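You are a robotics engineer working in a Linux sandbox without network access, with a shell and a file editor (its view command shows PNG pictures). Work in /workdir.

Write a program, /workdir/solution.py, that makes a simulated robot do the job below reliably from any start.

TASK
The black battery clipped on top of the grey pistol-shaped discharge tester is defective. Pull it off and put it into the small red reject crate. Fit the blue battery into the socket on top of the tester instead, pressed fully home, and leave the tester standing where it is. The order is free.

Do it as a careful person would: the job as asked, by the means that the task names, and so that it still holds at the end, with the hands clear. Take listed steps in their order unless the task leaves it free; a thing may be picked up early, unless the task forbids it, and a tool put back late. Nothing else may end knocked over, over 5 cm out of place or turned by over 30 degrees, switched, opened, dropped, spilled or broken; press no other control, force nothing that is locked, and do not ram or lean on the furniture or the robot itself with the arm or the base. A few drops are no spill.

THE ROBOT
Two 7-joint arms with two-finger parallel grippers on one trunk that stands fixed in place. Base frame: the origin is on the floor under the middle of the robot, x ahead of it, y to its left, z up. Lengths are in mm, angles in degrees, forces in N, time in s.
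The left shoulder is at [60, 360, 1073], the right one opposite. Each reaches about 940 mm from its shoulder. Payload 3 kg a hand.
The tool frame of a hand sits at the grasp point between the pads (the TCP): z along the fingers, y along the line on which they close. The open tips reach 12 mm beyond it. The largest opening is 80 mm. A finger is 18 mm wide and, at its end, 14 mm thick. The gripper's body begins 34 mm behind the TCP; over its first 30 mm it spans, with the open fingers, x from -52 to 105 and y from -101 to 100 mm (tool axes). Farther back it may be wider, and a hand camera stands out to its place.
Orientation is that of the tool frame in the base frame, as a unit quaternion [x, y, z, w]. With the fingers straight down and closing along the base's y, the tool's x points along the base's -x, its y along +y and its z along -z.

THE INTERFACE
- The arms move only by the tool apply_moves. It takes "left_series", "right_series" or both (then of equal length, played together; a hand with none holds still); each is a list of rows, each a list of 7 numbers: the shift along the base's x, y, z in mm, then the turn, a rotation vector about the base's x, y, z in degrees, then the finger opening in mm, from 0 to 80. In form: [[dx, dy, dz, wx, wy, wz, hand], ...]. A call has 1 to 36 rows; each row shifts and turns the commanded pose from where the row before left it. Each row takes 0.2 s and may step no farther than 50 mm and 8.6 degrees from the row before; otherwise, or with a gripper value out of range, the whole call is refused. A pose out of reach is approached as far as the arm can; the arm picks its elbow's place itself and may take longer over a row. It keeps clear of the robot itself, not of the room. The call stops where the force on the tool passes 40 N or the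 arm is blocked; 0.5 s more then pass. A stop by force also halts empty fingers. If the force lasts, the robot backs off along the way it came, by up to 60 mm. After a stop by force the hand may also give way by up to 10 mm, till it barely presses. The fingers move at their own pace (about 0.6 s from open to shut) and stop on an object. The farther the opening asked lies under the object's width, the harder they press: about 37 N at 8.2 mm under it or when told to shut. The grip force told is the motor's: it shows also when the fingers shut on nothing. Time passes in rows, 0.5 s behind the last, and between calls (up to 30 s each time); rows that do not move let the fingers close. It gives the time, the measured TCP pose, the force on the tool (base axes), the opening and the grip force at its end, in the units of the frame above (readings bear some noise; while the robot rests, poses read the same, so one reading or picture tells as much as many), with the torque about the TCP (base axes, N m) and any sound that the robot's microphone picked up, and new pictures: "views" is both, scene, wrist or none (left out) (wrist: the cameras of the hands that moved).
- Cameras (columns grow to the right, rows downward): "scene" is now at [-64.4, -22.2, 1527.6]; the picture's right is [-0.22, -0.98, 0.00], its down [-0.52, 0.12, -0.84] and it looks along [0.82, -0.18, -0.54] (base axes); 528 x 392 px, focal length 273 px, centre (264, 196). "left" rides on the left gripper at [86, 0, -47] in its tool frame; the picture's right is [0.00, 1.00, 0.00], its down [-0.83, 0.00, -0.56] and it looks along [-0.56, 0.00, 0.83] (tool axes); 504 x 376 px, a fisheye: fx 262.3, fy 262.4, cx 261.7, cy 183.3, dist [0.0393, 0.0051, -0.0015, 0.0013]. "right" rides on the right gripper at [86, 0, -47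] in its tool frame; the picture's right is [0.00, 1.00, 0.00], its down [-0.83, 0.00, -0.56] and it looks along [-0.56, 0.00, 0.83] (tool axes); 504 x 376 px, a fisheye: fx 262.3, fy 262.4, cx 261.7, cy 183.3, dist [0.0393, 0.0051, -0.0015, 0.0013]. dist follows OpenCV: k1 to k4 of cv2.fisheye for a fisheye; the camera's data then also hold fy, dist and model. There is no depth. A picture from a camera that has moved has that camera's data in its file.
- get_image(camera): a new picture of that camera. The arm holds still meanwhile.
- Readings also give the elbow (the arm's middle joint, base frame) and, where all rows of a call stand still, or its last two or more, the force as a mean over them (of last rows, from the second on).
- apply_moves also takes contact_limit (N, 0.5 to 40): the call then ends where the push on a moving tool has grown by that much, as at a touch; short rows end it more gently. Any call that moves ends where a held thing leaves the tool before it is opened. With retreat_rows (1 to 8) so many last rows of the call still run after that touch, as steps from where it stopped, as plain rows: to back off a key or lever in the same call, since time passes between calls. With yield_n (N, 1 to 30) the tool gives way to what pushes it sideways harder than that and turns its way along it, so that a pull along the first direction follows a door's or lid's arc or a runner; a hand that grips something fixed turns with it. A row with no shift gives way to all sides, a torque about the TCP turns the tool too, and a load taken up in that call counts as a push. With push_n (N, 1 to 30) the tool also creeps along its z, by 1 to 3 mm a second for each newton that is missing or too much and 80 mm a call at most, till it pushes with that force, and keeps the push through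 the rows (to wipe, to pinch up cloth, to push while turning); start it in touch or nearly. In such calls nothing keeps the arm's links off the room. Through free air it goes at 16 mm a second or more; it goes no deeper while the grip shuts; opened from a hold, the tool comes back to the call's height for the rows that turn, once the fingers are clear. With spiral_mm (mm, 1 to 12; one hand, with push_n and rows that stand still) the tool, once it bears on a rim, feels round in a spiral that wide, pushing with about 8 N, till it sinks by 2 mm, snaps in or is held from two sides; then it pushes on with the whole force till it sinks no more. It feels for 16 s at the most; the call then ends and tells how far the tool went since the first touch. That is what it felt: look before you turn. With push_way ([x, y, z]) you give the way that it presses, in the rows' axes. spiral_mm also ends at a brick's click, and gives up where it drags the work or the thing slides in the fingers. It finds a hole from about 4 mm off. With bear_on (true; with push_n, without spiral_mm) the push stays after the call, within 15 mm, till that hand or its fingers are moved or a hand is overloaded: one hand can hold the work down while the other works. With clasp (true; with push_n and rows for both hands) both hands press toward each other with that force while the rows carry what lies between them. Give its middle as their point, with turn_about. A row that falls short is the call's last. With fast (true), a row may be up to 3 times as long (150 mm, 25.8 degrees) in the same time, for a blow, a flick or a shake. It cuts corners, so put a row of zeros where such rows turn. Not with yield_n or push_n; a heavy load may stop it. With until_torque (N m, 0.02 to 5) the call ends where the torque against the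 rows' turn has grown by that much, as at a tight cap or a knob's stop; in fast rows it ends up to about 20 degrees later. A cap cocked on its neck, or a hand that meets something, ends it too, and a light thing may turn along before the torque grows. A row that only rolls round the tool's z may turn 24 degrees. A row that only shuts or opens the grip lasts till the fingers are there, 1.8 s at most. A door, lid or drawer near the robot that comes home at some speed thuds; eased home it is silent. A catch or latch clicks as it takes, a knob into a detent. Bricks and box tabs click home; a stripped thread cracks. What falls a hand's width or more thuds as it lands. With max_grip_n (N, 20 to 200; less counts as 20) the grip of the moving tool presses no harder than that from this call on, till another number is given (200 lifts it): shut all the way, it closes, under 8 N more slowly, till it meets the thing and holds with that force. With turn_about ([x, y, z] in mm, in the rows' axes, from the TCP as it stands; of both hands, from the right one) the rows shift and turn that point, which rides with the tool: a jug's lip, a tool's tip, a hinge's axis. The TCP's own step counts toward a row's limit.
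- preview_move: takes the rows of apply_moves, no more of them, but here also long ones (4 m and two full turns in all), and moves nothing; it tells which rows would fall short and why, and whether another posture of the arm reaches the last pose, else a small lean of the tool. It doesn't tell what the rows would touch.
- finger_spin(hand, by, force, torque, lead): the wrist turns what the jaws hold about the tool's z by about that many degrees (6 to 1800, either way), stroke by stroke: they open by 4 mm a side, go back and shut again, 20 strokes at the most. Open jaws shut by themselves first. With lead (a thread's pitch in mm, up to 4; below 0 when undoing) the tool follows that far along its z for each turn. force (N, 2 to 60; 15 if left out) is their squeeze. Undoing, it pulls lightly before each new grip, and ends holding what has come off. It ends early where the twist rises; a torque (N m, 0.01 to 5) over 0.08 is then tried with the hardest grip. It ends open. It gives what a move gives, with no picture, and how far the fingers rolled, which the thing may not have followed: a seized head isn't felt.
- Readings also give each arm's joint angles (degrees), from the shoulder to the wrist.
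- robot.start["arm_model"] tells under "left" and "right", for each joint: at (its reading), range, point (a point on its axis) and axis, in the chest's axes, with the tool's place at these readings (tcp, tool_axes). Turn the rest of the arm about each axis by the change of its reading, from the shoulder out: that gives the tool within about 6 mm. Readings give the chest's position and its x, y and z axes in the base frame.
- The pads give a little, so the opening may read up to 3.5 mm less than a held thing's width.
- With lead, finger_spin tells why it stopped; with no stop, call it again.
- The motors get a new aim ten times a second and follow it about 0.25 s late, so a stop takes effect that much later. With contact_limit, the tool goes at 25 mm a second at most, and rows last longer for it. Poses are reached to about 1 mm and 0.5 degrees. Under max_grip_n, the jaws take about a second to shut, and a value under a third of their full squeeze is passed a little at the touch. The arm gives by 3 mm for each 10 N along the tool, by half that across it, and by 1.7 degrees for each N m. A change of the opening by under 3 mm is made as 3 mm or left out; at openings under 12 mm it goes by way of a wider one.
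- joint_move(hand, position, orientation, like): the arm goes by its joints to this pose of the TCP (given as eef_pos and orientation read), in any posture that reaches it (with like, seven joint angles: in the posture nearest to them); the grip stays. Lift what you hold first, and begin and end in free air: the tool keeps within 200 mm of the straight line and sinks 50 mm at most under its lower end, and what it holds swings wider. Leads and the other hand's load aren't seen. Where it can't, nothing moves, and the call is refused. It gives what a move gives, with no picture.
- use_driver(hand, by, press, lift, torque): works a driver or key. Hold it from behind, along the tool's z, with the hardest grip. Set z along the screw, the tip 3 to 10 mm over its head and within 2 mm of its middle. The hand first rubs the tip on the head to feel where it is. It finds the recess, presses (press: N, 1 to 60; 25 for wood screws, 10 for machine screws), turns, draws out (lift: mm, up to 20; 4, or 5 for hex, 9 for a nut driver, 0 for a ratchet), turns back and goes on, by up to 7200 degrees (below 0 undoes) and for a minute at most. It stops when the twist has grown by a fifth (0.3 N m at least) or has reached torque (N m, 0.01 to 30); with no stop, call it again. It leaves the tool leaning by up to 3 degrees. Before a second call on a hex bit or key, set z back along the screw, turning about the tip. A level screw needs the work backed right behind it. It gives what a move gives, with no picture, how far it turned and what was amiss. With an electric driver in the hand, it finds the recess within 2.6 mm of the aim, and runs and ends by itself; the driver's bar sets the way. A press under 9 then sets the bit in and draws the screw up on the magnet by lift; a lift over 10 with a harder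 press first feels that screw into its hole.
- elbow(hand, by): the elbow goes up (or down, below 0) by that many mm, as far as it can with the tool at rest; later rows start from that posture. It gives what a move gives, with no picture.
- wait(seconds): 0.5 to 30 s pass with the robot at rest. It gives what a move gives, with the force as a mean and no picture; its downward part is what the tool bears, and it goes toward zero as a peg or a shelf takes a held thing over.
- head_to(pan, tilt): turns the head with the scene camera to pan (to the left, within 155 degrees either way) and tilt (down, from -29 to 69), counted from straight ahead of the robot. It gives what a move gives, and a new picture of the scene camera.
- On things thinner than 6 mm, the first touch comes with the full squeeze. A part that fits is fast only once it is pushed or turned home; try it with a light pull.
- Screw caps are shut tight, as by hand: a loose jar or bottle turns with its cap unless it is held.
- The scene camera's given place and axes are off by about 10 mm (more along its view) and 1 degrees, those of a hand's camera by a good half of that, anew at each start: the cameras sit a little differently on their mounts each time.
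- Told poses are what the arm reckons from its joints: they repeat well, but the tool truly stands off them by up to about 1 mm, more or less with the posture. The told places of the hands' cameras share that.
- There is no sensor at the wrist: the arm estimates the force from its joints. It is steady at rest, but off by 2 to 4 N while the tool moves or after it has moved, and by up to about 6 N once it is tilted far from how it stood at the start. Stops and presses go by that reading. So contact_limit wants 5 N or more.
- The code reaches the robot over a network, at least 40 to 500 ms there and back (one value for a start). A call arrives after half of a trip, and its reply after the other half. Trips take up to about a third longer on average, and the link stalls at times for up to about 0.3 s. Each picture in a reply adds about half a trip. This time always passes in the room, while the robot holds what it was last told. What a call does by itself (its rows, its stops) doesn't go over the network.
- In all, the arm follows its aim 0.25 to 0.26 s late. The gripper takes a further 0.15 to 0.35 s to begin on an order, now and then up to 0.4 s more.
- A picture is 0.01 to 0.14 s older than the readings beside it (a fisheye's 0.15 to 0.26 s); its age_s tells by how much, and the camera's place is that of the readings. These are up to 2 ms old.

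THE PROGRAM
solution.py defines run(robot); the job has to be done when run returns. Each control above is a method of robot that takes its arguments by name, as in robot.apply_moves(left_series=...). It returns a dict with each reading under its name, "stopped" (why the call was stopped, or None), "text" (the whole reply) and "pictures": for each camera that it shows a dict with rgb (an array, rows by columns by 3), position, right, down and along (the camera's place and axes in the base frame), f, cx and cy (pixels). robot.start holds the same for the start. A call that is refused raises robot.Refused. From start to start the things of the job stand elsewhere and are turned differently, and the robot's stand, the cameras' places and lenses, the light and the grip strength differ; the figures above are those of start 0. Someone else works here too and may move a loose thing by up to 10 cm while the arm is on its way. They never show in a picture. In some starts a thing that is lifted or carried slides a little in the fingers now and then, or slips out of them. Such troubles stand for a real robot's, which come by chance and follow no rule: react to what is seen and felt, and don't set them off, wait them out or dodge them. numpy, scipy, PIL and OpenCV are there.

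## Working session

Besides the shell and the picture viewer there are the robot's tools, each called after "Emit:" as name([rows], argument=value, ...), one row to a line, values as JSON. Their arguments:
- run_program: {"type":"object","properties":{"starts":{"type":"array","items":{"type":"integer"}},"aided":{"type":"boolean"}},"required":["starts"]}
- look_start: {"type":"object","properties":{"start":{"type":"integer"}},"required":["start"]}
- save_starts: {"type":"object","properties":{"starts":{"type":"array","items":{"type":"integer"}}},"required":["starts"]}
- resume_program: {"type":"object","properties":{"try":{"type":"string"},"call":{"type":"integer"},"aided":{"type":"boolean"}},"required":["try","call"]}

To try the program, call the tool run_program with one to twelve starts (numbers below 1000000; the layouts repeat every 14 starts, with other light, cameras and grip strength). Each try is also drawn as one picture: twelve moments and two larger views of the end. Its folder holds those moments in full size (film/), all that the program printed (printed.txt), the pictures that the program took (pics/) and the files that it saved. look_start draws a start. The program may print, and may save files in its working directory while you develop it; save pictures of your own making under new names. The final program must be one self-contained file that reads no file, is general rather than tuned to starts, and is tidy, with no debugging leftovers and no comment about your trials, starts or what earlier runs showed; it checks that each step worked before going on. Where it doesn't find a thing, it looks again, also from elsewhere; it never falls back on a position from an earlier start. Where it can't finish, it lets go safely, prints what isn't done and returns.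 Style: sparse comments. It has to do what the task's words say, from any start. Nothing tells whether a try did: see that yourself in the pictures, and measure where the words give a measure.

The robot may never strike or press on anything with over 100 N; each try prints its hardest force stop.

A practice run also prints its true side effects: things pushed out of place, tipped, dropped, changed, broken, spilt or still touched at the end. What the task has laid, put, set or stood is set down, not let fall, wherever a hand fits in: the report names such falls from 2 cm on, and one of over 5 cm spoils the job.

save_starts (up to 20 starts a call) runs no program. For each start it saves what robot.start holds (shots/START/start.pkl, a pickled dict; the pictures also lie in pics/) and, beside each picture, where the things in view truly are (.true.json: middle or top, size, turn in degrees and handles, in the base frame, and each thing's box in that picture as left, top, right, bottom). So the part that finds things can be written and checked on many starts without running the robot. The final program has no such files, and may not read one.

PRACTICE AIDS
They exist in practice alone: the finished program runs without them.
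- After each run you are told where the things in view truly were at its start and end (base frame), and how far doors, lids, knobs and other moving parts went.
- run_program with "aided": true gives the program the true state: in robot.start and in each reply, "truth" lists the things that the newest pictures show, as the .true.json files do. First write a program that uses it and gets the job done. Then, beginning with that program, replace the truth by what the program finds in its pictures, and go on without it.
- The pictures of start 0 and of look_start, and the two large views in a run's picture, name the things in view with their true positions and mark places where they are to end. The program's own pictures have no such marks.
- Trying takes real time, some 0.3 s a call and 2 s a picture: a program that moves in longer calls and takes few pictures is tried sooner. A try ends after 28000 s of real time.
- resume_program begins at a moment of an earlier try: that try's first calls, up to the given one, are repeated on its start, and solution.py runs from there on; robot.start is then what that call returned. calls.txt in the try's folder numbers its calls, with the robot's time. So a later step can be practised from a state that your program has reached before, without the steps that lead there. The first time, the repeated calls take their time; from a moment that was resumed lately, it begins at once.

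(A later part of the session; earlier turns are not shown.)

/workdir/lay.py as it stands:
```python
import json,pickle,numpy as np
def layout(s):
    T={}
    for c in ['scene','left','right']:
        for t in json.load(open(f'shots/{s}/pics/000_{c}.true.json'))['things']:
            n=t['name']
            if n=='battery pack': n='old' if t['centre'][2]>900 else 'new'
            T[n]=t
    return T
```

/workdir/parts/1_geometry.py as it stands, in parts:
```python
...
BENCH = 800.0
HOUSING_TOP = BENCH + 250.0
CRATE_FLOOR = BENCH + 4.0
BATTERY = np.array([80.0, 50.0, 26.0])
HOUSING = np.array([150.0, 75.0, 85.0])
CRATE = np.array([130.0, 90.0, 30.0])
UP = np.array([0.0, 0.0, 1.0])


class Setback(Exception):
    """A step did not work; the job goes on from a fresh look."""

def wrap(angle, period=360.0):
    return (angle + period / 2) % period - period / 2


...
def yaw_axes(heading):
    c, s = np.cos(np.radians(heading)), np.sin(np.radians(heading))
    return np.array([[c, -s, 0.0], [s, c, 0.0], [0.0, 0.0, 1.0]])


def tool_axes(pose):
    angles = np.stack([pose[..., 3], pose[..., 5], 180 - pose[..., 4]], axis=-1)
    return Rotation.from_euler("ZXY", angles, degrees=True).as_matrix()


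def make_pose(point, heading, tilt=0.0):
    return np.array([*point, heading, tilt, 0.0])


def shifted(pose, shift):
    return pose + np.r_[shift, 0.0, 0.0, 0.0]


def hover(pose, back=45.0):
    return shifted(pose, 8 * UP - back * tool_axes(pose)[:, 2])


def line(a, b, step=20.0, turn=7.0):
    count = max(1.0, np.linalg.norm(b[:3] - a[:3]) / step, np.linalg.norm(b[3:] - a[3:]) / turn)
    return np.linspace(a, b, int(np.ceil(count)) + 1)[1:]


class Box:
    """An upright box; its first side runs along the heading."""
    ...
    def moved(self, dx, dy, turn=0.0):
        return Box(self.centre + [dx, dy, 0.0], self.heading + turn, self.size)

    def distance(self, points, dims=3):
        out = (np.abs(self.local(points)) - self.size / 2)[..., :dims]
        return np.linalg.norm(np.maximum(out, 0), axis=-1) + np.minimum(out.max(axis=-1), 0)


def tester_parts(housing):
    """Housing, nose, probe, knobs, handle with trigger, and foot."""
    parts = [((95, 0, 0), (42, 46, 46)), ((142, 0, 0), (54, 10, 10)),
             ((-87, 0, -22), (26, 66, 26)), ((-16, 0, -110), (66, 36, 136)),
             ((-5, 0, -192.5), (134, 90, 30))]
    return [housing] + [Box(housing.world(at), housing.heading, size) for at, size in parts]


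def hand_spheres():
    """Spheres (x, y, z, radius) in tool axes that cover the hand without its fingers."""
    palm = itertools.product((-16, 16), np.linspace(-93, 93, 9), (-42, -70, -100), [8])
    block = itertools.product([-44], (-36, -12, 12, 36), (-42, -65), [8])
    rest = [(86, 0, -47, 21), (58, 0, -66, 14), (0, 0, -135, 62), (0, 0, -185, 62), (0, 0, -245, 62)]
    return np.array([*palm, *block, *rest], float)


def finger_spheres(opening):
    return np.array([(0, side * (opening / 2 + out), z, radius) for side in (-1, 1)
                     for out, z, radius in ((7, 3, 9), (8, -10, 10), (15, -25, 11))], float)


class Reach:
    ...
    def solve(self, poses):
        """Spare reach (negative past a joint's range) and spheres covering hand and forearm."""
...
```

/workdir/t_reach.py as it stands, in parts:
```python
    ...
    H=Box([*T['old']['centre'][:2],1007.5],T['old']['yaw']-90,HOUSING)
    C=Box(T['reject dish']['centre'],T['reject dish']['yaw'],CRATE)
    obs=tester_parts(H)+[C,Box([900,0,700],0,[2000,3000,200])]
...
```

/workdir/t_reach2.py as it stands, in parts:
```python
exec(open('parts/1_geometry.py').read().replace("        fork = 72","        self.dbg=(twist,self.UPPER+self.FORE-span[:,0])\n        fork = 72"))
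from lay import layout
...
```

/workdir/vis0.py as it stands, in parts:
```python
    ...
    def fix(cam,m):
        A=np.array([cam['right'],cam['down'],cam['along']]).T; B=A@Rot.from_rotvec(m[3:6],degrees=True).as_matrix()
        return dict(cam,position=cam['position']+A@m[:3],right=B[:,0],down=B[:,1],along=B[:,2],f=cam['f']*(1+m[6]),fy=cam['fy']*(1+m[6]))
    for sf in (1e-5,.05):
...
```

```bash
cd /workdir; sed -i 's/(86, 0, -47, 21)/(86, 0, -47, 19)/' parts/1_geometry.py
cat > mkart.py <<'E'
import numpy as np,sys
t=np.load(sys.argv[1])
S=" .:-=+*#%@"
q=np.clip(np.round(t*9-0.15),0,9).astype(int)
rows=[''.join(S[v] for v in r) for r in q]
print('SHADES = " .:-=+*#%@"')
print('# The print in the middle of a battery\'s top, one sign a millimetre.')
print('PRINT = """')
for r in rows[5:45]: print('|'+r+'|')
print('"""')
E
python3 mkart.py tmp/tpl0.npy > parts/2_print.py; echo >> parts/2_print.py
cat > parts/3_vision.py <<'E'
LABEL = np.float32([[SHADES.index(sign) / 9 for sign in row[1:-1]] for row in PRINT.strip().split("\n")])
LABEL_MARKS = np.array([[-12, -9, 0], [-12, 9, 0], [12, 9, 0], [12, -9, 0]], float)


def blur(image, sigma):
    return cv2.GaussianBlur(image, (0, 0), sigma)


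class View:
    """A picture with its camera, corrected by a mount error (shift, turn, zoom)."""

    def __init__(self, picture, mount=np.zeros(7)):
        told = np.column_stack([picture["right"], picture["down"], picture["along"]])
        self.picture = picture
        self.position = picture["position"] + told @ mount[:3]
        self.axes = told @ Rotation.from_rotvec(mount[3:6], degrees=True).as_matrix()
        self.focal = np.array([picture["f"], picture.get("fy", picture["f"])]) * (1 + mount[6])
        self.middle = np.array([picture["cx"], picture["cy"]])

    def project(self, points):
        d = (points - self.position) @ self.axes
        if self.picture.get("model") == "fisheye":
            radius = np.linalg.norm(d[..., :2], axis=-1) + 1e-9
            angle = np.arctan2(radius, d[..., 2])
            scale = angle * np.polyval([*self.picture["dist"][::-1], 1.0], angle ** 2) / radius
        else:
            scale = 1 / np.maximum(d[..., 2], 1.0)
        return self.middle + self.focal * d[..., :2] * scale[..., None]

    def blur_at(self, point):
        """About how many mm of a level surface one pixel smears."""
        d = point - self.position
        far = np.linalg.norm(d)
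        return far / self.focal[0] * np.sqrt(far / max(abs(d[2]), 1.0))


class Patch:
    """A view laid flat onto a plane; rows run along the first axis, columns along the second."""

    def __init__(self, view, origin, axes, half, pitch):
        self.origin, self.axes, self.pitch = np.asarray(origin, float), axes, pitch
        shape = np.round(2 * np.asarray(half) / pitch).astype(int)
        self.mid = (shape - 1) / 2
        pixels = view.project(self.point(np.moveaxis(np.indices(shape), 0, -1))).astype(np.float32)
        rgb = view.picture["rgb"]
        self.rgb = cv2.remap(rgb.astype(np.float32), pixels, None, cv2.INTER_CUBIC,
                             borderMode=cv2.BORDER_REPLICATE).clip(0, 255)
        self.seen = np.all((pixels > 1) & (pixels < np.array(rgb.shape[1::-1]) - 2), axis=-1)

    def point(self, cells):
        return self.origin + ((np.asarray(cells) - self.mid) * self.pitch) @ self.axes[:, :2].T

    def cell(self, points):
        return (points - self.origin) @ self.axes[:, :2] / self.pitch + self.mid


def blueness(rgb):
    return (rgb[..., 2] - rgb[..., 0]) / (rgb[..., 2] + 60)


def redness(rgb):
    return (rgb[..., 0] - rgb[..., 1:].max(axis=-1)) / (rgb[..., 0] + 30)


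def label_candidates(view, middle, half, pitch, blue, count=1):
    """Likely (score, battery) with the label at the height of middle, best first."""
    patch = Patch(view, middle, np.eye(3), half, pitch)
    image = blur(patch.rgb[..., 0], 1.0)
    tint = blueness(cv2.blur(patch.rgb, (int(30 / pitch),) * 2))
    allowed = cv2.erode(np.uint8(patch.seen), np.ones((int(30 / pitch),) * 2)) > 0
    allowed &= (tint > 0.22) if blue else (tint < 0.26)
    side = 2 * int(26 / pitch) + 1
    soft = blur(np.pad(LABEL, 20), np.hypot(pitch, 0.8 * view.blur_at(middle)))
    centre = (np.array(soft.shape[::-1]) - 1) / 2
    headings = np.arange(0, 360, 7.5)
    scores = []
    for heading in headings:
        warp = cv2.getRotationMatrix2D(centre, heading, 1 / pitch)
        warp[:, 2] += side // 2 - centre
        score = cv2.matchTemplate(image, cv2.warpAffine(soft, warp, (side, side)), cv2.TM_CCOEFF_NORMED)
        scores.append(np.pad(score, side // 2) * allowed)
    best, which = np.max(scores, axis=0), np.argmax(scores, axis=0)
    found = []
    for _ in range(count):
        cell = np.unravel_index(np.argmax(best), best.shape)
        found.append((best[cell], Box(patch.point(cell) - UP * BATTERY[2] / 2, headings[which[cell]], BATTERY)))
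        cv2.circle(best, (int(cell[1]), int(cell[0])), side, 0, -1)
    return found


def match_label(view, origin, axes, slack=6.0):
    """Correlation and pixels of the label's marks near a guessed place."""
    label = cv2.resize(np.pad(LABEL, ((3, 3), (0, 0))), None, fx=2, fy=2, interpolation=cv2.INTER_CUBIC)
    mid = (np.array(label.shape) - 1) / 2
    patch = Patch(view, origin, axes, np.array(label.shape) / 4 + slack, 0.5)
    image = np.ascontiguousarray(patch.rgb[..., 0])
    smear = 1.4 * np.sqrt(max(view.blur_at(origin) ** 2 - 0.25, 0.0))
    corner = cv2.minMaxLoc(cv2.matchTemplate(blur(image, 3), blur(label, 3), cv2.TM_CCOEFF_NORMED))[3]
    warp = np.float32([[1, 0, corner[0]], [0, 1, corner[1]], [0, 0, 1]])
    try:
        for sigma in (3.0, 1.2):
            score, warp = cv2.findTransformECC(blur(label, np.hypot(sigma, smear)), blur(image, sigma), warp,
                                               cv2.MOTION_HOMOGRAPHY, (3, 50, 1e-5), None, 1)
    except cv2.error:
        return 0.0, None
    cells = cv2.perspectiveTransform((2 * LABEL_MARKS[None, :, :2] + mid)[..., ::-1].copy(), warp)
    return score, view.project(patch.point(cells[0, :, ::-1]))


def read_label(view, guess, blue, radius=140.0):
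    """The battery near a guess and the pixels of its label's marks, or None."""
    score, box = label_candidates(view, guess.top, (radius, radius), 1.25, blue)[0]
    if score < 0.5:
        return None
    ways = [box, box.moved(0, 0, 180)]
    (score, pixels), box = max(((match_label(view, way.top, way.axes), way) for way in ways),
                               key=lambda found: found[0][0])
    if score < 0.8:
        return None
    return place_label(view, box, pixels), pixels


def label_pixels(view, box):
    return view.project(box.top + LABEL_MARKS @ box.axes.T)


def place_label(view, box, pixels):
    fit = least_squares(lambda move: (label_pixels(view, box.moved(*move)) - pixels).ravel(), np.zeros(3))
    return box.moved(*fit.x)


class Mount:
    """A hand camera's mount error, learnt from labels seen at rest from several poses."""
    DOUBT = np.array([6.0, 6.0, 10.0, 0.7, 0.7, 0.7, 0.01])
    PIXEL_NOISE = 0.5

    def __init__(self):
        self.error = np.zeros(7)
        self.series = []

    def learn(self, box, sightings):
        """Add (picture, pixels) of one resting battery; False if they disagree."""
        series = [entry for entry in self.series if entry[1][0] is not sightings[0]] + [(box, list(sightings))]

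        def misfit(values):
            parts = [values[:7] / self.DOUBT]
            for (guess, seen), move in zip(series, values[7:].reshape(-1, 3)):
                parts += [(label_pixels(View(picture, values[:7]), guess.moved(*move)) - pixels).ravel()
                          / self.PIXEL_NOISE for picture, pixels in seen]
            return np.concatenate(parts)

        fit = least_squares(misfit, np.r_[self.error, np.zeros(3 * len(series))])
        if np.abs(fit.fun).max() > 5:
            return False
        self.error, self.series = fit.x[:7], series
        return True

E
cat > parts/5_arm.py <<'E'

class Arm(Reach):
    """One arm with its gripper and camera."""

    def __init__(self, robot, name, sounds):
        start = robot.start
        super().__init__(np.add(start["chest position"], start["arm_model"][name]["point"][1]))
        self.robot, self.name, self.sounds = robot, name, sounds
        self.home = make_pose(self.shoulder + [320, self.side * 60, 230], 0.0)
        self.mount = Mount()
        self.opening = 80.0
        self.load = None
        self.aim = self.home
        self.read(start)
        self.aim = self.at

    def read(self, reply):
        heading, roll, pitch = Rotation.from_quat(reply[f"{self.name}_orientation"]).as_euler("ZXY", degrees=True)
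        heading = self.aim[3] + wrap(heading - self.aim[3])
        self.at = np.array([*reply[f"{self.name}_eef_pos"], heading, wrap(180 - pitch), roll])
        self.gap = reply[f"{self.name}_finger_gap"]
        self.lift = reply.get(f"{self.name}_mean force", reply[f"{self.name}_wrist_force"])[2]
        if reply.get("heard"):
            self.sounds.append(str(reply["heard"]))

    def follow(self, poses, opening=None, **options):
        """Go through the poses, one a row; False if the arm was stopped or fell short."""
        if opening is not None:
            self.opening = float(opening)
        for first in range(0, len(poses), 24):
            chain = np.vstack([self.aim, poses[first:first + 24]])
            turns = Rotation.from_matrix(tool_axes(chain))
            rows = np.column_stack([np.diff(chain[:, :3], axis=0),
                                    (turns[1:] * turns[:-1].inv()).as_rotvec(degrees=True),
                                    np.full(len(chain) - 1, self.opening)])
            reply = self.robot.apply_moves(**{f"{self.name}_series": rows.tolist()}, **options)
            self.read(reply)
            cut_short = bool(reply["stopped"]) or "out of reach" in reply["text"]
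            self.aim = self.at if cut_short or "push_n" in options else chain[-1]
            if self.load and self.gap < self.load.width - 8:
                raise Setback(f"the {self.load.battery.name} battery slipped out of the fingers")
            if cut_short:
                return False
        return True

    def go(self, pose, step=20.0, **options):
        return self.follow(line(self.aim, pose, step), **options)

    def stay(self, rows=2, **options):
        return self.follow(np.tile(self.aim, (rows, 1)), **options)

    def arrive(self, pose, step=20.0, tolerance=2.0, **options):
        """Go straight to a pose in free air and check that the hand is there."""
        for _ in range(3):
            if not self.go(pose, step, **options):
                raise Setback(f"the {self.name} hand was held up on its way")
            if np.linalg.norm(self.at[:3] - pose[:3]) < tolerance and np.abs(self.at[3:] - pose[3:]).max() < 1:
                return
            self.aim = self.at
        if np.linalg.norm(self.at[:3] - pose[:3]) > 3:
            raise Setback(f"the {self.name} hand did not get where it should")

    def touch_down(self, depth):
        """Sink slowly; True on contact."""
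        return not self.go(shifted(self.aim, -depth * UP), step=1.2, contact_limit=7)

    def grip(self, opening):
        self.stay(1, opening=opening)

    def look(self):
        self.stay(1)
        return View(self.robot.get_image(camera=self.name)["pictures"][self.name], self.mount.error)


class Battery:
    def __init__(self, name, clipped):
        self.name, self.clipped = name, clipped
        self.blue = name == "blue"
        self.box = None


class Load:
    """A held battery and how it sits in the hand."""

    def __init__(self, battery, pose, width):
        tool = tool_axes(pose)
        heading = pose[3] + 180 * round(wrap(battery.box.heading - pose[3]) / 180)
        self.battery, self.width, self.size = battery, width, battery.box.size
        self.centre = (battery.box.centre - pose[:3]) @ tool * [1, 0, 1]
        self.axes = tool.T @ yaw_axes(heading)

    def level_tilt(self):
        return np.degrees(np.arctan2(-self.axes[0, 2], -self.axes[2, 2]))

    def spheres(self):
        spots = np.array(list(itertools.product((-1, 0, 1), (-1, 1), (-1, 1)))) * (self.size / 2 - 12)
        return np.column_stack([self.centre + spots @ self.axes.T, np.full(len(spots), 16)])

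    def hand_pose(self, arm, point, heading, tilt):
        """The pose that holds the battery's middle over a point, its lowest edge at that height."""
        tool = tool_axes(make_pose(point, heading, tilt))
        height = np.abs(tool @ self.axes)[2] @ (self.size / 2 - 4) + 4
        return arm.pose(point + height * UP - tool @ self.centre, heading, tilt)

    def measure(self, view, pose):
        """Correct the seat in the hand from the label; False if it cannot be read."""
        tool = tool_axes(pose)

        def label(change):
            axes = tool @ Rotation.from_rotvec(change[3:], degrees=True).as_matrix() @ self.axes
            return pose[:3] + tool @ (self.centre + change[:3]) + axes[:, 2] * BATTERY[2] / 2, axes

        def misfit(change, pixels):
            origin, axes = label(change)
            marks = view.project(origin + LABEL_MARKS @ axes.T)
            return np.r_[(marks - pixels).ravel() / 0.4, change / [10, 1, 4, 1.5, 8, 1.5]]

        for pitch in (0, 10, -10, 20, -20):
            change = np.array([0, 0, 0, 0, pitch, 0], float)
            for slack in (22.0, 6.0):
                score, pixels = match_label(view, *label(change), slack)
                if score < 0.6:
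                    break
                change = least_squares(misfit, change, args=(pixels,)).x
            if score > 0.85:
                self.centre = self.centre + change[:3]
                self.axes = Rotation.from_rotvec(change[3:], degrees=True).as_matrix() @ self.axes
                return True
        return False

E
cat > parts/6_plan.py <<'E'

class Cell:
    """What is known of the bench, and plans that keep clear of it."""
    TILTS = (0, 10, -10, 20, -20, -30, 25, -38, 30, 35, 40)

    def __init__(self, arms):
        self.arms = arms
        self.old, self.new = Battery("black", True), Battery("blue", False)
        self.housing = self.crate = self.edge = None
        self.fixtures = []
        self.lead = np.empty((0, 3))

    def seat(self):
        return Box(self.housing.top + UP * BATTERY[2] / 2, self.housing.heading, BATTERY)

    def crate_place(self, size):
        return Box([*self.crate.centre[:2], CRATE_FLOOR + size[2] / 2], self.crate.heading, size)

    def goal(self, battery):
        return self.seat() if battery.blue else self.crate_place(battery.box.size)

    def obstacles(self, besides=None):
        boxes = self.fixtures + (tester_parts(self.housing) if self.housing else [])
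        others = [battery.box for battery in (self.old, self.new) if battery is not besides]
        return boxes + [box for box in [self.crate] + others if box]

    def room(self, arm, poses, besides=None, opening=80.0, touching=None, load=None):
        """Spare reach and clearance at each pose; the fingers may meet the box named touching."""
        spare, centres, radii = arm.solve(poses)
        tips = finger_spheres(opening)
        if load:
            tips = np.vstack([finger_spheres(load.width), load.spheres()])
        tip_centres = poses[:, None, :3] + np.einsum("nij,kj->nki", tool_axes(poses), tips[:, :3])
        clear = (centres[..., 2] - BENCH - radii).min(axis=1)
        for box in self.obstacles(besides):
            clear = np.minimum(clear, (box.distance(centres) - radii).min(axis=1))
            if box is not touching:
                clear = np.minimum(clear, (box.distance(tip_centres) - tips[:, 3]).min(axis=1))
        return spare, clear

    def support(self, box):
        """The housing or the crate if the box lies on it."""
        if self.housing and box.centre[2] > HOUSING_TOP:
            return self.housing
        if self.crate and self.crate.distance(box.centre, 2) < 0:
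            return self.crate
        return None

    def strain(self, arm, pose, battery, box, margin):
        """How tight it is to work on a box at this pose; None if it cannot be done."""
        spare, clear = self.room(arm, np.array([pose, hover(pose, 20), hover(pose)]), battery,
                                 box.size[1] + 22, self.support(box))
        if spare.min() < 4 + margin or clear.min() < 2 + margin / 2:
            return None
        turn = abs(pose[3] - arm.bearing(pose))
        return max(0, 25 - spare.min()) + max(0, 15 - clear.min()) + turn / 15

    def grasps(self, arm, battery, box, margin):
        """The best (cost, pose) for each (tilt, shift along the battery) that works."""
        found = {}
        if np.linalg.norm(box.centre - arm.shoulder) > 960:
            return found
        for tilt in self.TILTS:
            for shift in {0, -12 * int(np.sign(tilt))}:
                options = []
                for heading in (box.heading, box.heading + 180):
                    pose = arm.pose(box.top - 8 * UP + shift * yaw_axes(heading)[:, 0], heading, tilt)
                    strain = self.strain(arm, pose, battery, box, margin)
                    if strain is not None:
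                        options.append((strain + abs(tilt) / 3 + abs(shift) / 2, pose))
                if options:
                    found[tilt, shift] = min(options, key=first)
        return found

    def all_grasps(self, battery, box, margin=5.0, arms=None):
        return {arm: self.grasps(arm, battery, box, margin) for arm in arms or self.arms}

    @staticmethod
    def link(takes, leaves):
        """The cheapest (cost, arm, pose) to take a battery so that it can be left at the other place."""
        options = [(cost + later + 4 * abs(tilt - next_tilt), arm, pose)
                   for arm in takes for (tilt, shift), (cost, pose) in takes[arm].items()
                   for (next_tilt, next_shift), (later, _) in leaves[arm].items()
                   if shift == next_shift and abs(tilt - next_tilt) <= 15]
        return min(options, key=first, default=None)

    def free_spots(self, battery, start, goal):
        """Free places on the bench, those on the way from start to goal first."""
        spots = np.array(list(itertools.product(np.arange(self.edge + 110, 800, 35), np.arange(-280, 400, 35),
                                                [BENCH])))
        space = np.min([box.distance(spots, 2) for box in self.obstacles(battery)], axis=0)
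        if len(self.lead):
            space = np.minimum(space, np.linalg.norm(spots[:, None] - self.lead, axis=2).min(axis=1) + 20)
        far = np.max([np.linalg.norm((spots - arm.shoulder)[:, :2], axis=1) for arm in self.arms], axis=0)
        way = sum(np.linalg.norm((spots - end)[:, :2], axis=1) for end in (start, goal))
        cost = way + 3 * np.maximum(0, 140 - space) + 3 * np.maximum(0, far - 740)
        return [spots[i] for i in np.argsort(cost) if space[i] > 75]

    def plan_leg(self, battery, box, margin=5.0, arms=None):
        """(arm, grasp, stopover or None) for the next carry toward the goal; None if there is none."""
        goal = self.goal(battery)
        takes, leaves = self.all_grasps(battery, box, margin, arms), self.all_grasps(battery, goal, margin)
        if not any(takes.values()):
            return None
        if not any(leaves.values()):
            raise Setback(f"the place for the {battery.name} battery is out of reach")
        direct = self.link(takes, leaves)
        options = [(*direct, None)] if direct else []
        if not direct or direct[0] > 90:
            for tried, spot in enumerate(self.free_spots(battery, box.centre, goal.centre)[:40:2]):
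                if tried > 1 and options:
                    break
                for heading in (0, 45, 90, 135):
                    stop = Box(spot + UP * box.size[2] / 2, heading, box.size)
                    there = self.all_grasps(battery, stop, 10.0)
                    out, on = self.link(takes, there), self.link(there, leaves)
                    if out and on:
                        options.append((out[0] + on[0] + 80 + 5 * tried, *out[1:], stop))
        return min(options, key=first)[1:] if options else None

    def plan_slide(self, battery):
        """(arm, touch pose, end pose) to slide a battery to where it can be gripped."""
        box, touches = battery.box, []
        for arm, tilt, turn, inset in itertools.product(self.arms, (0, 20, 30, -35, -44),
                                                        (0, 10, -10, 30, -30, 60, -60, 90, -90), (0, 10)):
            bearing = arm.bearing(box.centre)
            point = box.top + tip_height(tilt) * UP - inset * yaw_axes(bearing)[:, 0]
            pose = arm.pose(point, bearing + turn + 180 * (tilt < 0), tilt)
            strain = self.strain(arm, pose, battery, box, 3.0)
            if strain is not None:
                touches.append((strain + abs(tilt) / 5 + inset / 2, arm, pose))
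        for _, arm, pose in sorted(touches, key=first)[:4]:
            for length, turn in itertools.product((90, 130, 170), (0, 30, -30, 60, -60, 90, -90, 135, -135, 180)):
                shift = -length * yaw_axes(arm.bearing(box.centre) + turn)[:, 0]
                way = line(pose, shifted(pose, shift))
                spare, clear = self.room(arm, way, battery, 0.0)
                space = np.min([other.distance(np.linspace(box.centre, box.centre + shift, 9), 2)
                                for other in self.obstacles(battery)], axis=0)
                end = box.moved(*shift[:2])
                if (spare.min() > 4 and clear.min() > 3 and space.min() >= min(55, space[0]) and space[-1] > 70
                        and end.centre[0] > self.edge + 70 and self.plan_leg(battery, end, 16.0)):
                    return arm, pose, way[-1]
        return None

    def plan_release(self, arm, place):
        """The pose that sets the held battery down on a place."""
        load, options = arm.load, []
        level = load.level_tilt()
        for extra, heading in itertools.product(range(-24, 25, 3), (place.heading, place.heading + 180)):
            pose = load.hand_pose(arm, place.centre - UP * place.size[2] / 2, heading, level + extra)
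            strain = self.strain(arm, pose, load.battery, place, 0.0)
            if strain is not None:
                options.append((strain + 4 * abs(extra) + abs(pose[3] - arm.aim[3]) / 10, pose))
        if not options:
            raise Setback(f"the {load.battery.name} battery cannot be set down as it is held")
        return min(options, key=first)[1]

    def plan_view(self, arm, point, like, turns=(0, 30, -30, 60, -60, 90, -90, 135, -135, 180)):
        """A pose much like the given one from which the hand's camera sees a point from above."""
        sights = [(14, 225), (20, 225), (14, 280)]
        if not arm.load:
            sights = [(24, 190), (36, 190), (48, 190), (36, 250), (48, 250), (48, 320)]
        poses, costs = [], []
        for turn, tilt, (rank, (angle, far)) in itertools.product(turns, {like[4], -35, -18, 0, 15, 30},
                                                                  enumerate(sights)):
            tool = tool_axes(make_pose(point, like[3] + turn, tilt))
            ray = np.array([-np.sin(np.radians(angle)), 0, np.cos(np.radians(angle))])
            poses.append(arm.pose(point - tool @ (CAMERA + far * ray), like[3] + turn, tilt))
            costs.append(abs(poses[-1][3] - like[3]) / 4 + abs(tilt - like[4]) / 3 + 3 * rank
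                         + max(0, abs(angle + tilt) - 30))
        spare, clear = self.room(arm, np.array(poses), load=arm.load)
        costs = np.where((spare > 8) & (clear > 20), np.array(costs) + np.maximum(0, 50 - clear) / 2, np.inf)
        if not np.isfinite(costs.min()):
            raise Setback("there is no room to look from")
        return poses[np.argmin(costs)]

    def plan_path(self, arm, goal):
        """Corners of a clear way; a load stays low and over the bench where it can."""
        start, load = arm.aim, arm.load
        spare, clear = self.room(arm, np.array([start, goal]), opening=arm.gap, load=load)
        need_spare = min(4, spare.min() - 1)
        floor = min(start[2], goal[2], BENCH + 70) - 1

        def cost(a, b):
            poses = line(a, b, 15.0)
            reach, room = self.room(arm, poses, opening=arm.gap, load=load)
            need = np.min([end_room - 1 + np.linalg.norm(poses[:, :3] - end[:3], axis=1) / 8
                           for end, end_room in zip((start, goal), clear)], axis=0)
            if reach.min() < need_spare or np.any(room < np.minimum(need, 25)) or poses[:, 2].min() < floor:
                return np.inf
            weight = 1 + np.maximum(0, 50 - room) / 25
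            if load:
                weight += (poses[:, 2] - BENCH) / 200 + 10 * (poses[:, 0] < self.edge + 70)
                weight += 4 * (np.min([box.distance(poses[:, :3], 2) for box in tester_parts(self.housing)],
                                      axis=0) < 60)
            return weight.mean() * (np.linalg.norm(b[:3] - a[:3]) + 20)

        best = (cost(start, goal), [goal])
        if np.isfinite(best[0]) and (not load or np.linalg.norm(goal[:3] - start[:3]) < 60):
            return best[1]
        dice = np.random.default_rng(0)
        vias = start + dice.uniform(-0.3, 1.3, (400, 1)).clip(0, 1) * (goal - start)
        vias[:, :2] += dice.normal(size=(400, 2)) * dice.uniform(20, 170, (400, 1))
        vias[:, 2] = dice.uniform(min(start[2], goal[2]), max(start[2], goal[2], HOUSING_TOP + 150) + 20, 400)
        vias[:, 4] *= dice.uniform(0, 1.6, 400).clip(0, 1)
        spare_there, clear_there = self.room(arm, vias, opening=arm.gap, load=load)
        vias = vias[(spare_there > 8) & (clear_there > 25) & (vias[:, 0] > arm.home[0] - 30)][:120]
        out, on = np.array([(cost(start, via), cost(via, goal)) for via in vias]).reshape(-1, 2).T
        best = min([best] + [(a + b, [via, goal]) for a, b, via in zip(out, on, vias)], key=first)
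        bound = out[:, None] + on + (2 if load else 1) * np.linalg.norm(vias[:, None, :3] - vias[:, :3], axis=2)
        for i, j in zip(*np.unravel_index(np.argsort(bound, axis=None)[:150], bound.shape)):
            if bound[i, j] < best[0]:
                best = min(best, (out[i] + cost(vias[i], vias[j]) + on[j], [vias[i], vias[j], goal]), key=first)
        if not np.isfinite(best[0]):
            raise Setback(f"there is no clear way for the {arm.name} hand")
        return best[1]

E
python3 - <<'E'
s=open('parts/1_geometry.py').read()
s=s.replace('UP = np.array([0.0, 0.0, 1.0])\n','CAMERA = np.array([86.0, 0.0, -47.0])\nUP = np.array([0.0, 0.0, 1.0])\n')
s=s.replace('def wrap(angle','def first(pair):\n    return pair[0]\n\n\ndef wrap(angle')
s=s.replace('def line(a, b','def tip_height(tilt):\n    """How far the lowest corner of the fingertips lies under the TCP."""\n    return 12 * np.cos(np.radians(tilt)) + 9 * abs(np.sin(np.radians(tilt)))\n\n\ndef line(a, b')
s=s.replace("(86, 0, -47, 19)","(*CAMERA, 19)")
open('parts/1_geometry.py','w').write(s)
E
cat > t_plan.py <<'E'
import glob,time,pickle
for f in sorted(glob.glob('parts/[1-6]*.py')): exec(open(f).read())
from lay import layout
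class R: pass
for s in range(14):
    r=R(); r.start=pickle.load(open(f'shots/{s}/start.pkl','rb'))
    T=layout(s); c=Cell([Arm(r,n,[]) for n in ('left','right')])
    c.housing=Box([*T['old']['centre'][:2],1007.5],T['old']['yaw']-90,HOUSING)
    c.crate=Box(T['reject dish']['centre'],T['reject dish']['yaw'],CRATE); c.edge=490
    c.old.box=c.seat(); c.new.box=Box(T['new']['centre'],T['new']['yaw']-90,BATTERY)
    t0=time.time(); out=[]
    for b in (c.old,c.new):
        for k in range(4):
            leg=c.plan_leg(b,b.box)
            if leg is None:
                sl=c.plan_slide(b)
                if sl is None: out.append('FAIL'); break
                out.append(f'slide {sl[0].name[0]} {sl[1][3:5].round()} {(sl[2]-sl[1])[:2].round()}'); b.box=b.box.moved(*(sl[2]-sl[1])[:2]); continue
            a,p,stop=leg
            v=c.plan_view(a,b.box.top,p); v2=c.plan_view(a,b.box.top,p,(70,-70,100,-100,180))
            a.aim=a.home; n1=len(c.plan_path(a,v))
            a.load=Load(b,p,50); a.aim=hover(p); g=stop or c.goal(b); b.box=None
            q=c.plan_release(a,g); w=c.plan_view(a,g.centre,q); n2=len(c.plan_path(a,hover(q) if stop else w)); a.load=None; b.box=g
            out.append(f"{b.name} {a.name[0]} {p[3:5].round()} v{v[3:5].round()}->{q[3:5].round()} {n1}{n2}"+(f' stop{stop.centre[:2]}' if stop else f' w{w[3:5].round()}'))
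            if not stop: break
    print(s,' | '.join(out).replace('.','').replace('  ',' '),round(time.time()-t0,1))
E
python3 t_plan.py
```

```text
0 black l [-4 20] v[-4 20]->[11 20] 11 w[11 15] | slide l [-20 30] [-69 -58] | blue l [-64 20] v[-64 15]->[-4 20] 12 w[-34 20] 2.2
1 black r [-14  0] v[-14  0]->[41 0] 12 w[41 0] | FAIL 1.1
2 black r [-26 25] v[-26 30]->[-38 25] 12 w[-8 15] | blue r [136 -30] v[136 -30]->[154 -30] 12 w[154 -30] 1.8
3 black r [72 25] v[42 15]->[56 25] 12 w[56 25] | blue r [77 25] v[77 15]->[72 25] 12 w[42 25] 1.9
4 black l [-40 25] v[-40 25]->[-56 25] 11 w[-56 15] | blue r [-25 10] v[-25  0]->[-40 10] 22 w[-40 10] 2.2
5 black l [-67 25] v[-67 25]->[-196  25] 12 w[-196  15] | blue l [-7 25] v[-7 15]->[-67 25] 11 w[-67 30] 2.0
6 black r [-19 20] v[-19 20]->[ 0 20] 12 stop[600 -70] | black l [0 0] v[0 0]->[-52  0] 11 w[-52  0] | blue r [125 -20] v[125 -20]->[161 -20] 12 w[161 -20] 2.8
7 black l [-14 10] v[-14 10]->[-14 10] 11 w[-14 10] | blue l [-85 10] v[-85  0]->[-14 10] 22 w[-14 15] 2.2
8 black r [ 5 20] v[ 5 20]->[ 0 20] 12 stop[670  0] | black l [0 0] v[0 0]->[30 0] 11 w[30 0] | blue r [13 20] v[13 0]->[ 5 20] 13 w[ 5 20] 2.9
9 black l [-38 10] v[-38 15]->[-4 10] 12 w[-4 10] | blue l [-68 25] v[-68 25]->[-38 25] 12 w[-38 25] 1.8
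10 black l [-53 35] v[-53 35]->[-45 29] 12 w[-45 15] | blue l [-110  25] v[-110  0]->[-53 34] 12 w[-53 34] 2.6
11 black r [38 30] v[38 30]->[19 27] 12 w[19 15] | blue r [184 25] v[184  0]->[38 28] 13 w[38 30] 1.7
12 black r [70 25] v[70 25]->[76 25] 12 w[76 25] | blue r [-29 20] v[-29  0]->[70 20] 12 w[40 20] 1.7
13 black l [-51 20] v[-51 20]->[-72 20] 12 w[-72 15] | blue r [31 0] v[31 0]->[-51  0] 12 w[-51  0] 2.1
```

```bash
cd /workdir && ls -la . parts && wc parts/*
```

```text
.:
total 84
drwxr-xr-x  8 agent agent 4096 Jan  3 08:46 .
drwxr-xr-x 22 root  root  4096 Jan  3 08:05 ..
-rw-r--r--  1 agent agent 2421 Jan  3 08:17 base_x.py
-rw-r--r--  1 agent agent 1604 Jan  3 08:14 geo.py
-rw-r--r--  1 agent agent  306 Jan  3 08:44 lay.py
-rw-r--r--  1 agent agent  332 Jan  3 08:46 mkart.py
-rw-r--r--  1 agent agent 1098 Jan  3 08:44 mktpl.py
-rw-r--r--  1 agent agent  718 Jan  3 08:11 mont.py
drwxr-xr-x  2 agent agent 4096 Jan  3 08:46 parts
drwxr-xr-x  2 agent agent 4096 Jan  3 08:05 pics
drwxr-xr-x 19 agent agent 4096 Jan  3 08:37 runs
drwxr-xr-x 22 agent agent 4096 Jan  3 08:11 shots
-rw-r--r--  1 agent agent 4650 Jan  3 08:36 solution.py
drwxr-xr-x  3 agent agent 4096 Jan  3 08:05 start0
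-rw-r--r--  1 agent agent 1594 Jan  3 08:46 t_plan.py
-rw-r--r--  1 agent agent 1230 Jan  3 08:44 t_reach.py
-rw-r--r--  1 agent agent  932 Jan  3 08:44 t_reach2.py
drwxr-xr-x  2 agent agent 4096 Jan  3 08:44 tmp
-rw-r--r--  1 agent agent 1880 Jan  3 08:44 vis0.py

parts:
total 52
drwxr-xr-x 2 agent agent  4096 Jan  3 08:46 .
drwxr-xr-x 8 agent agent  4096 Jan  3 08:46 ..
-rw-r--r-- 1 agent agent  6390 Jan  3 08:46 1_geometry.py
-rw-r--r-- 1 agent agent  1668 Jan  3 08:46 2_print.py
-rw-r--r-- 1 agent agent  7063 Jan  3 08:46 3_vision.py
-rw-r--r-- 1 agent agent  5891 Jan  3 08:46 5_arm.py
-rw-r--r-- 1 agent agent 12643 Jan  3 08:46 6_plan.py
  167   845  6390 parts/1_geometry.py
   45   215  1668 parts/2_print.py
  157   793  7063 parts/3_vision.py
  130   601  5891 parts/5_arm.py
  217  1504 12643 parts/6_plan.py
  716  3958 33655 total
```

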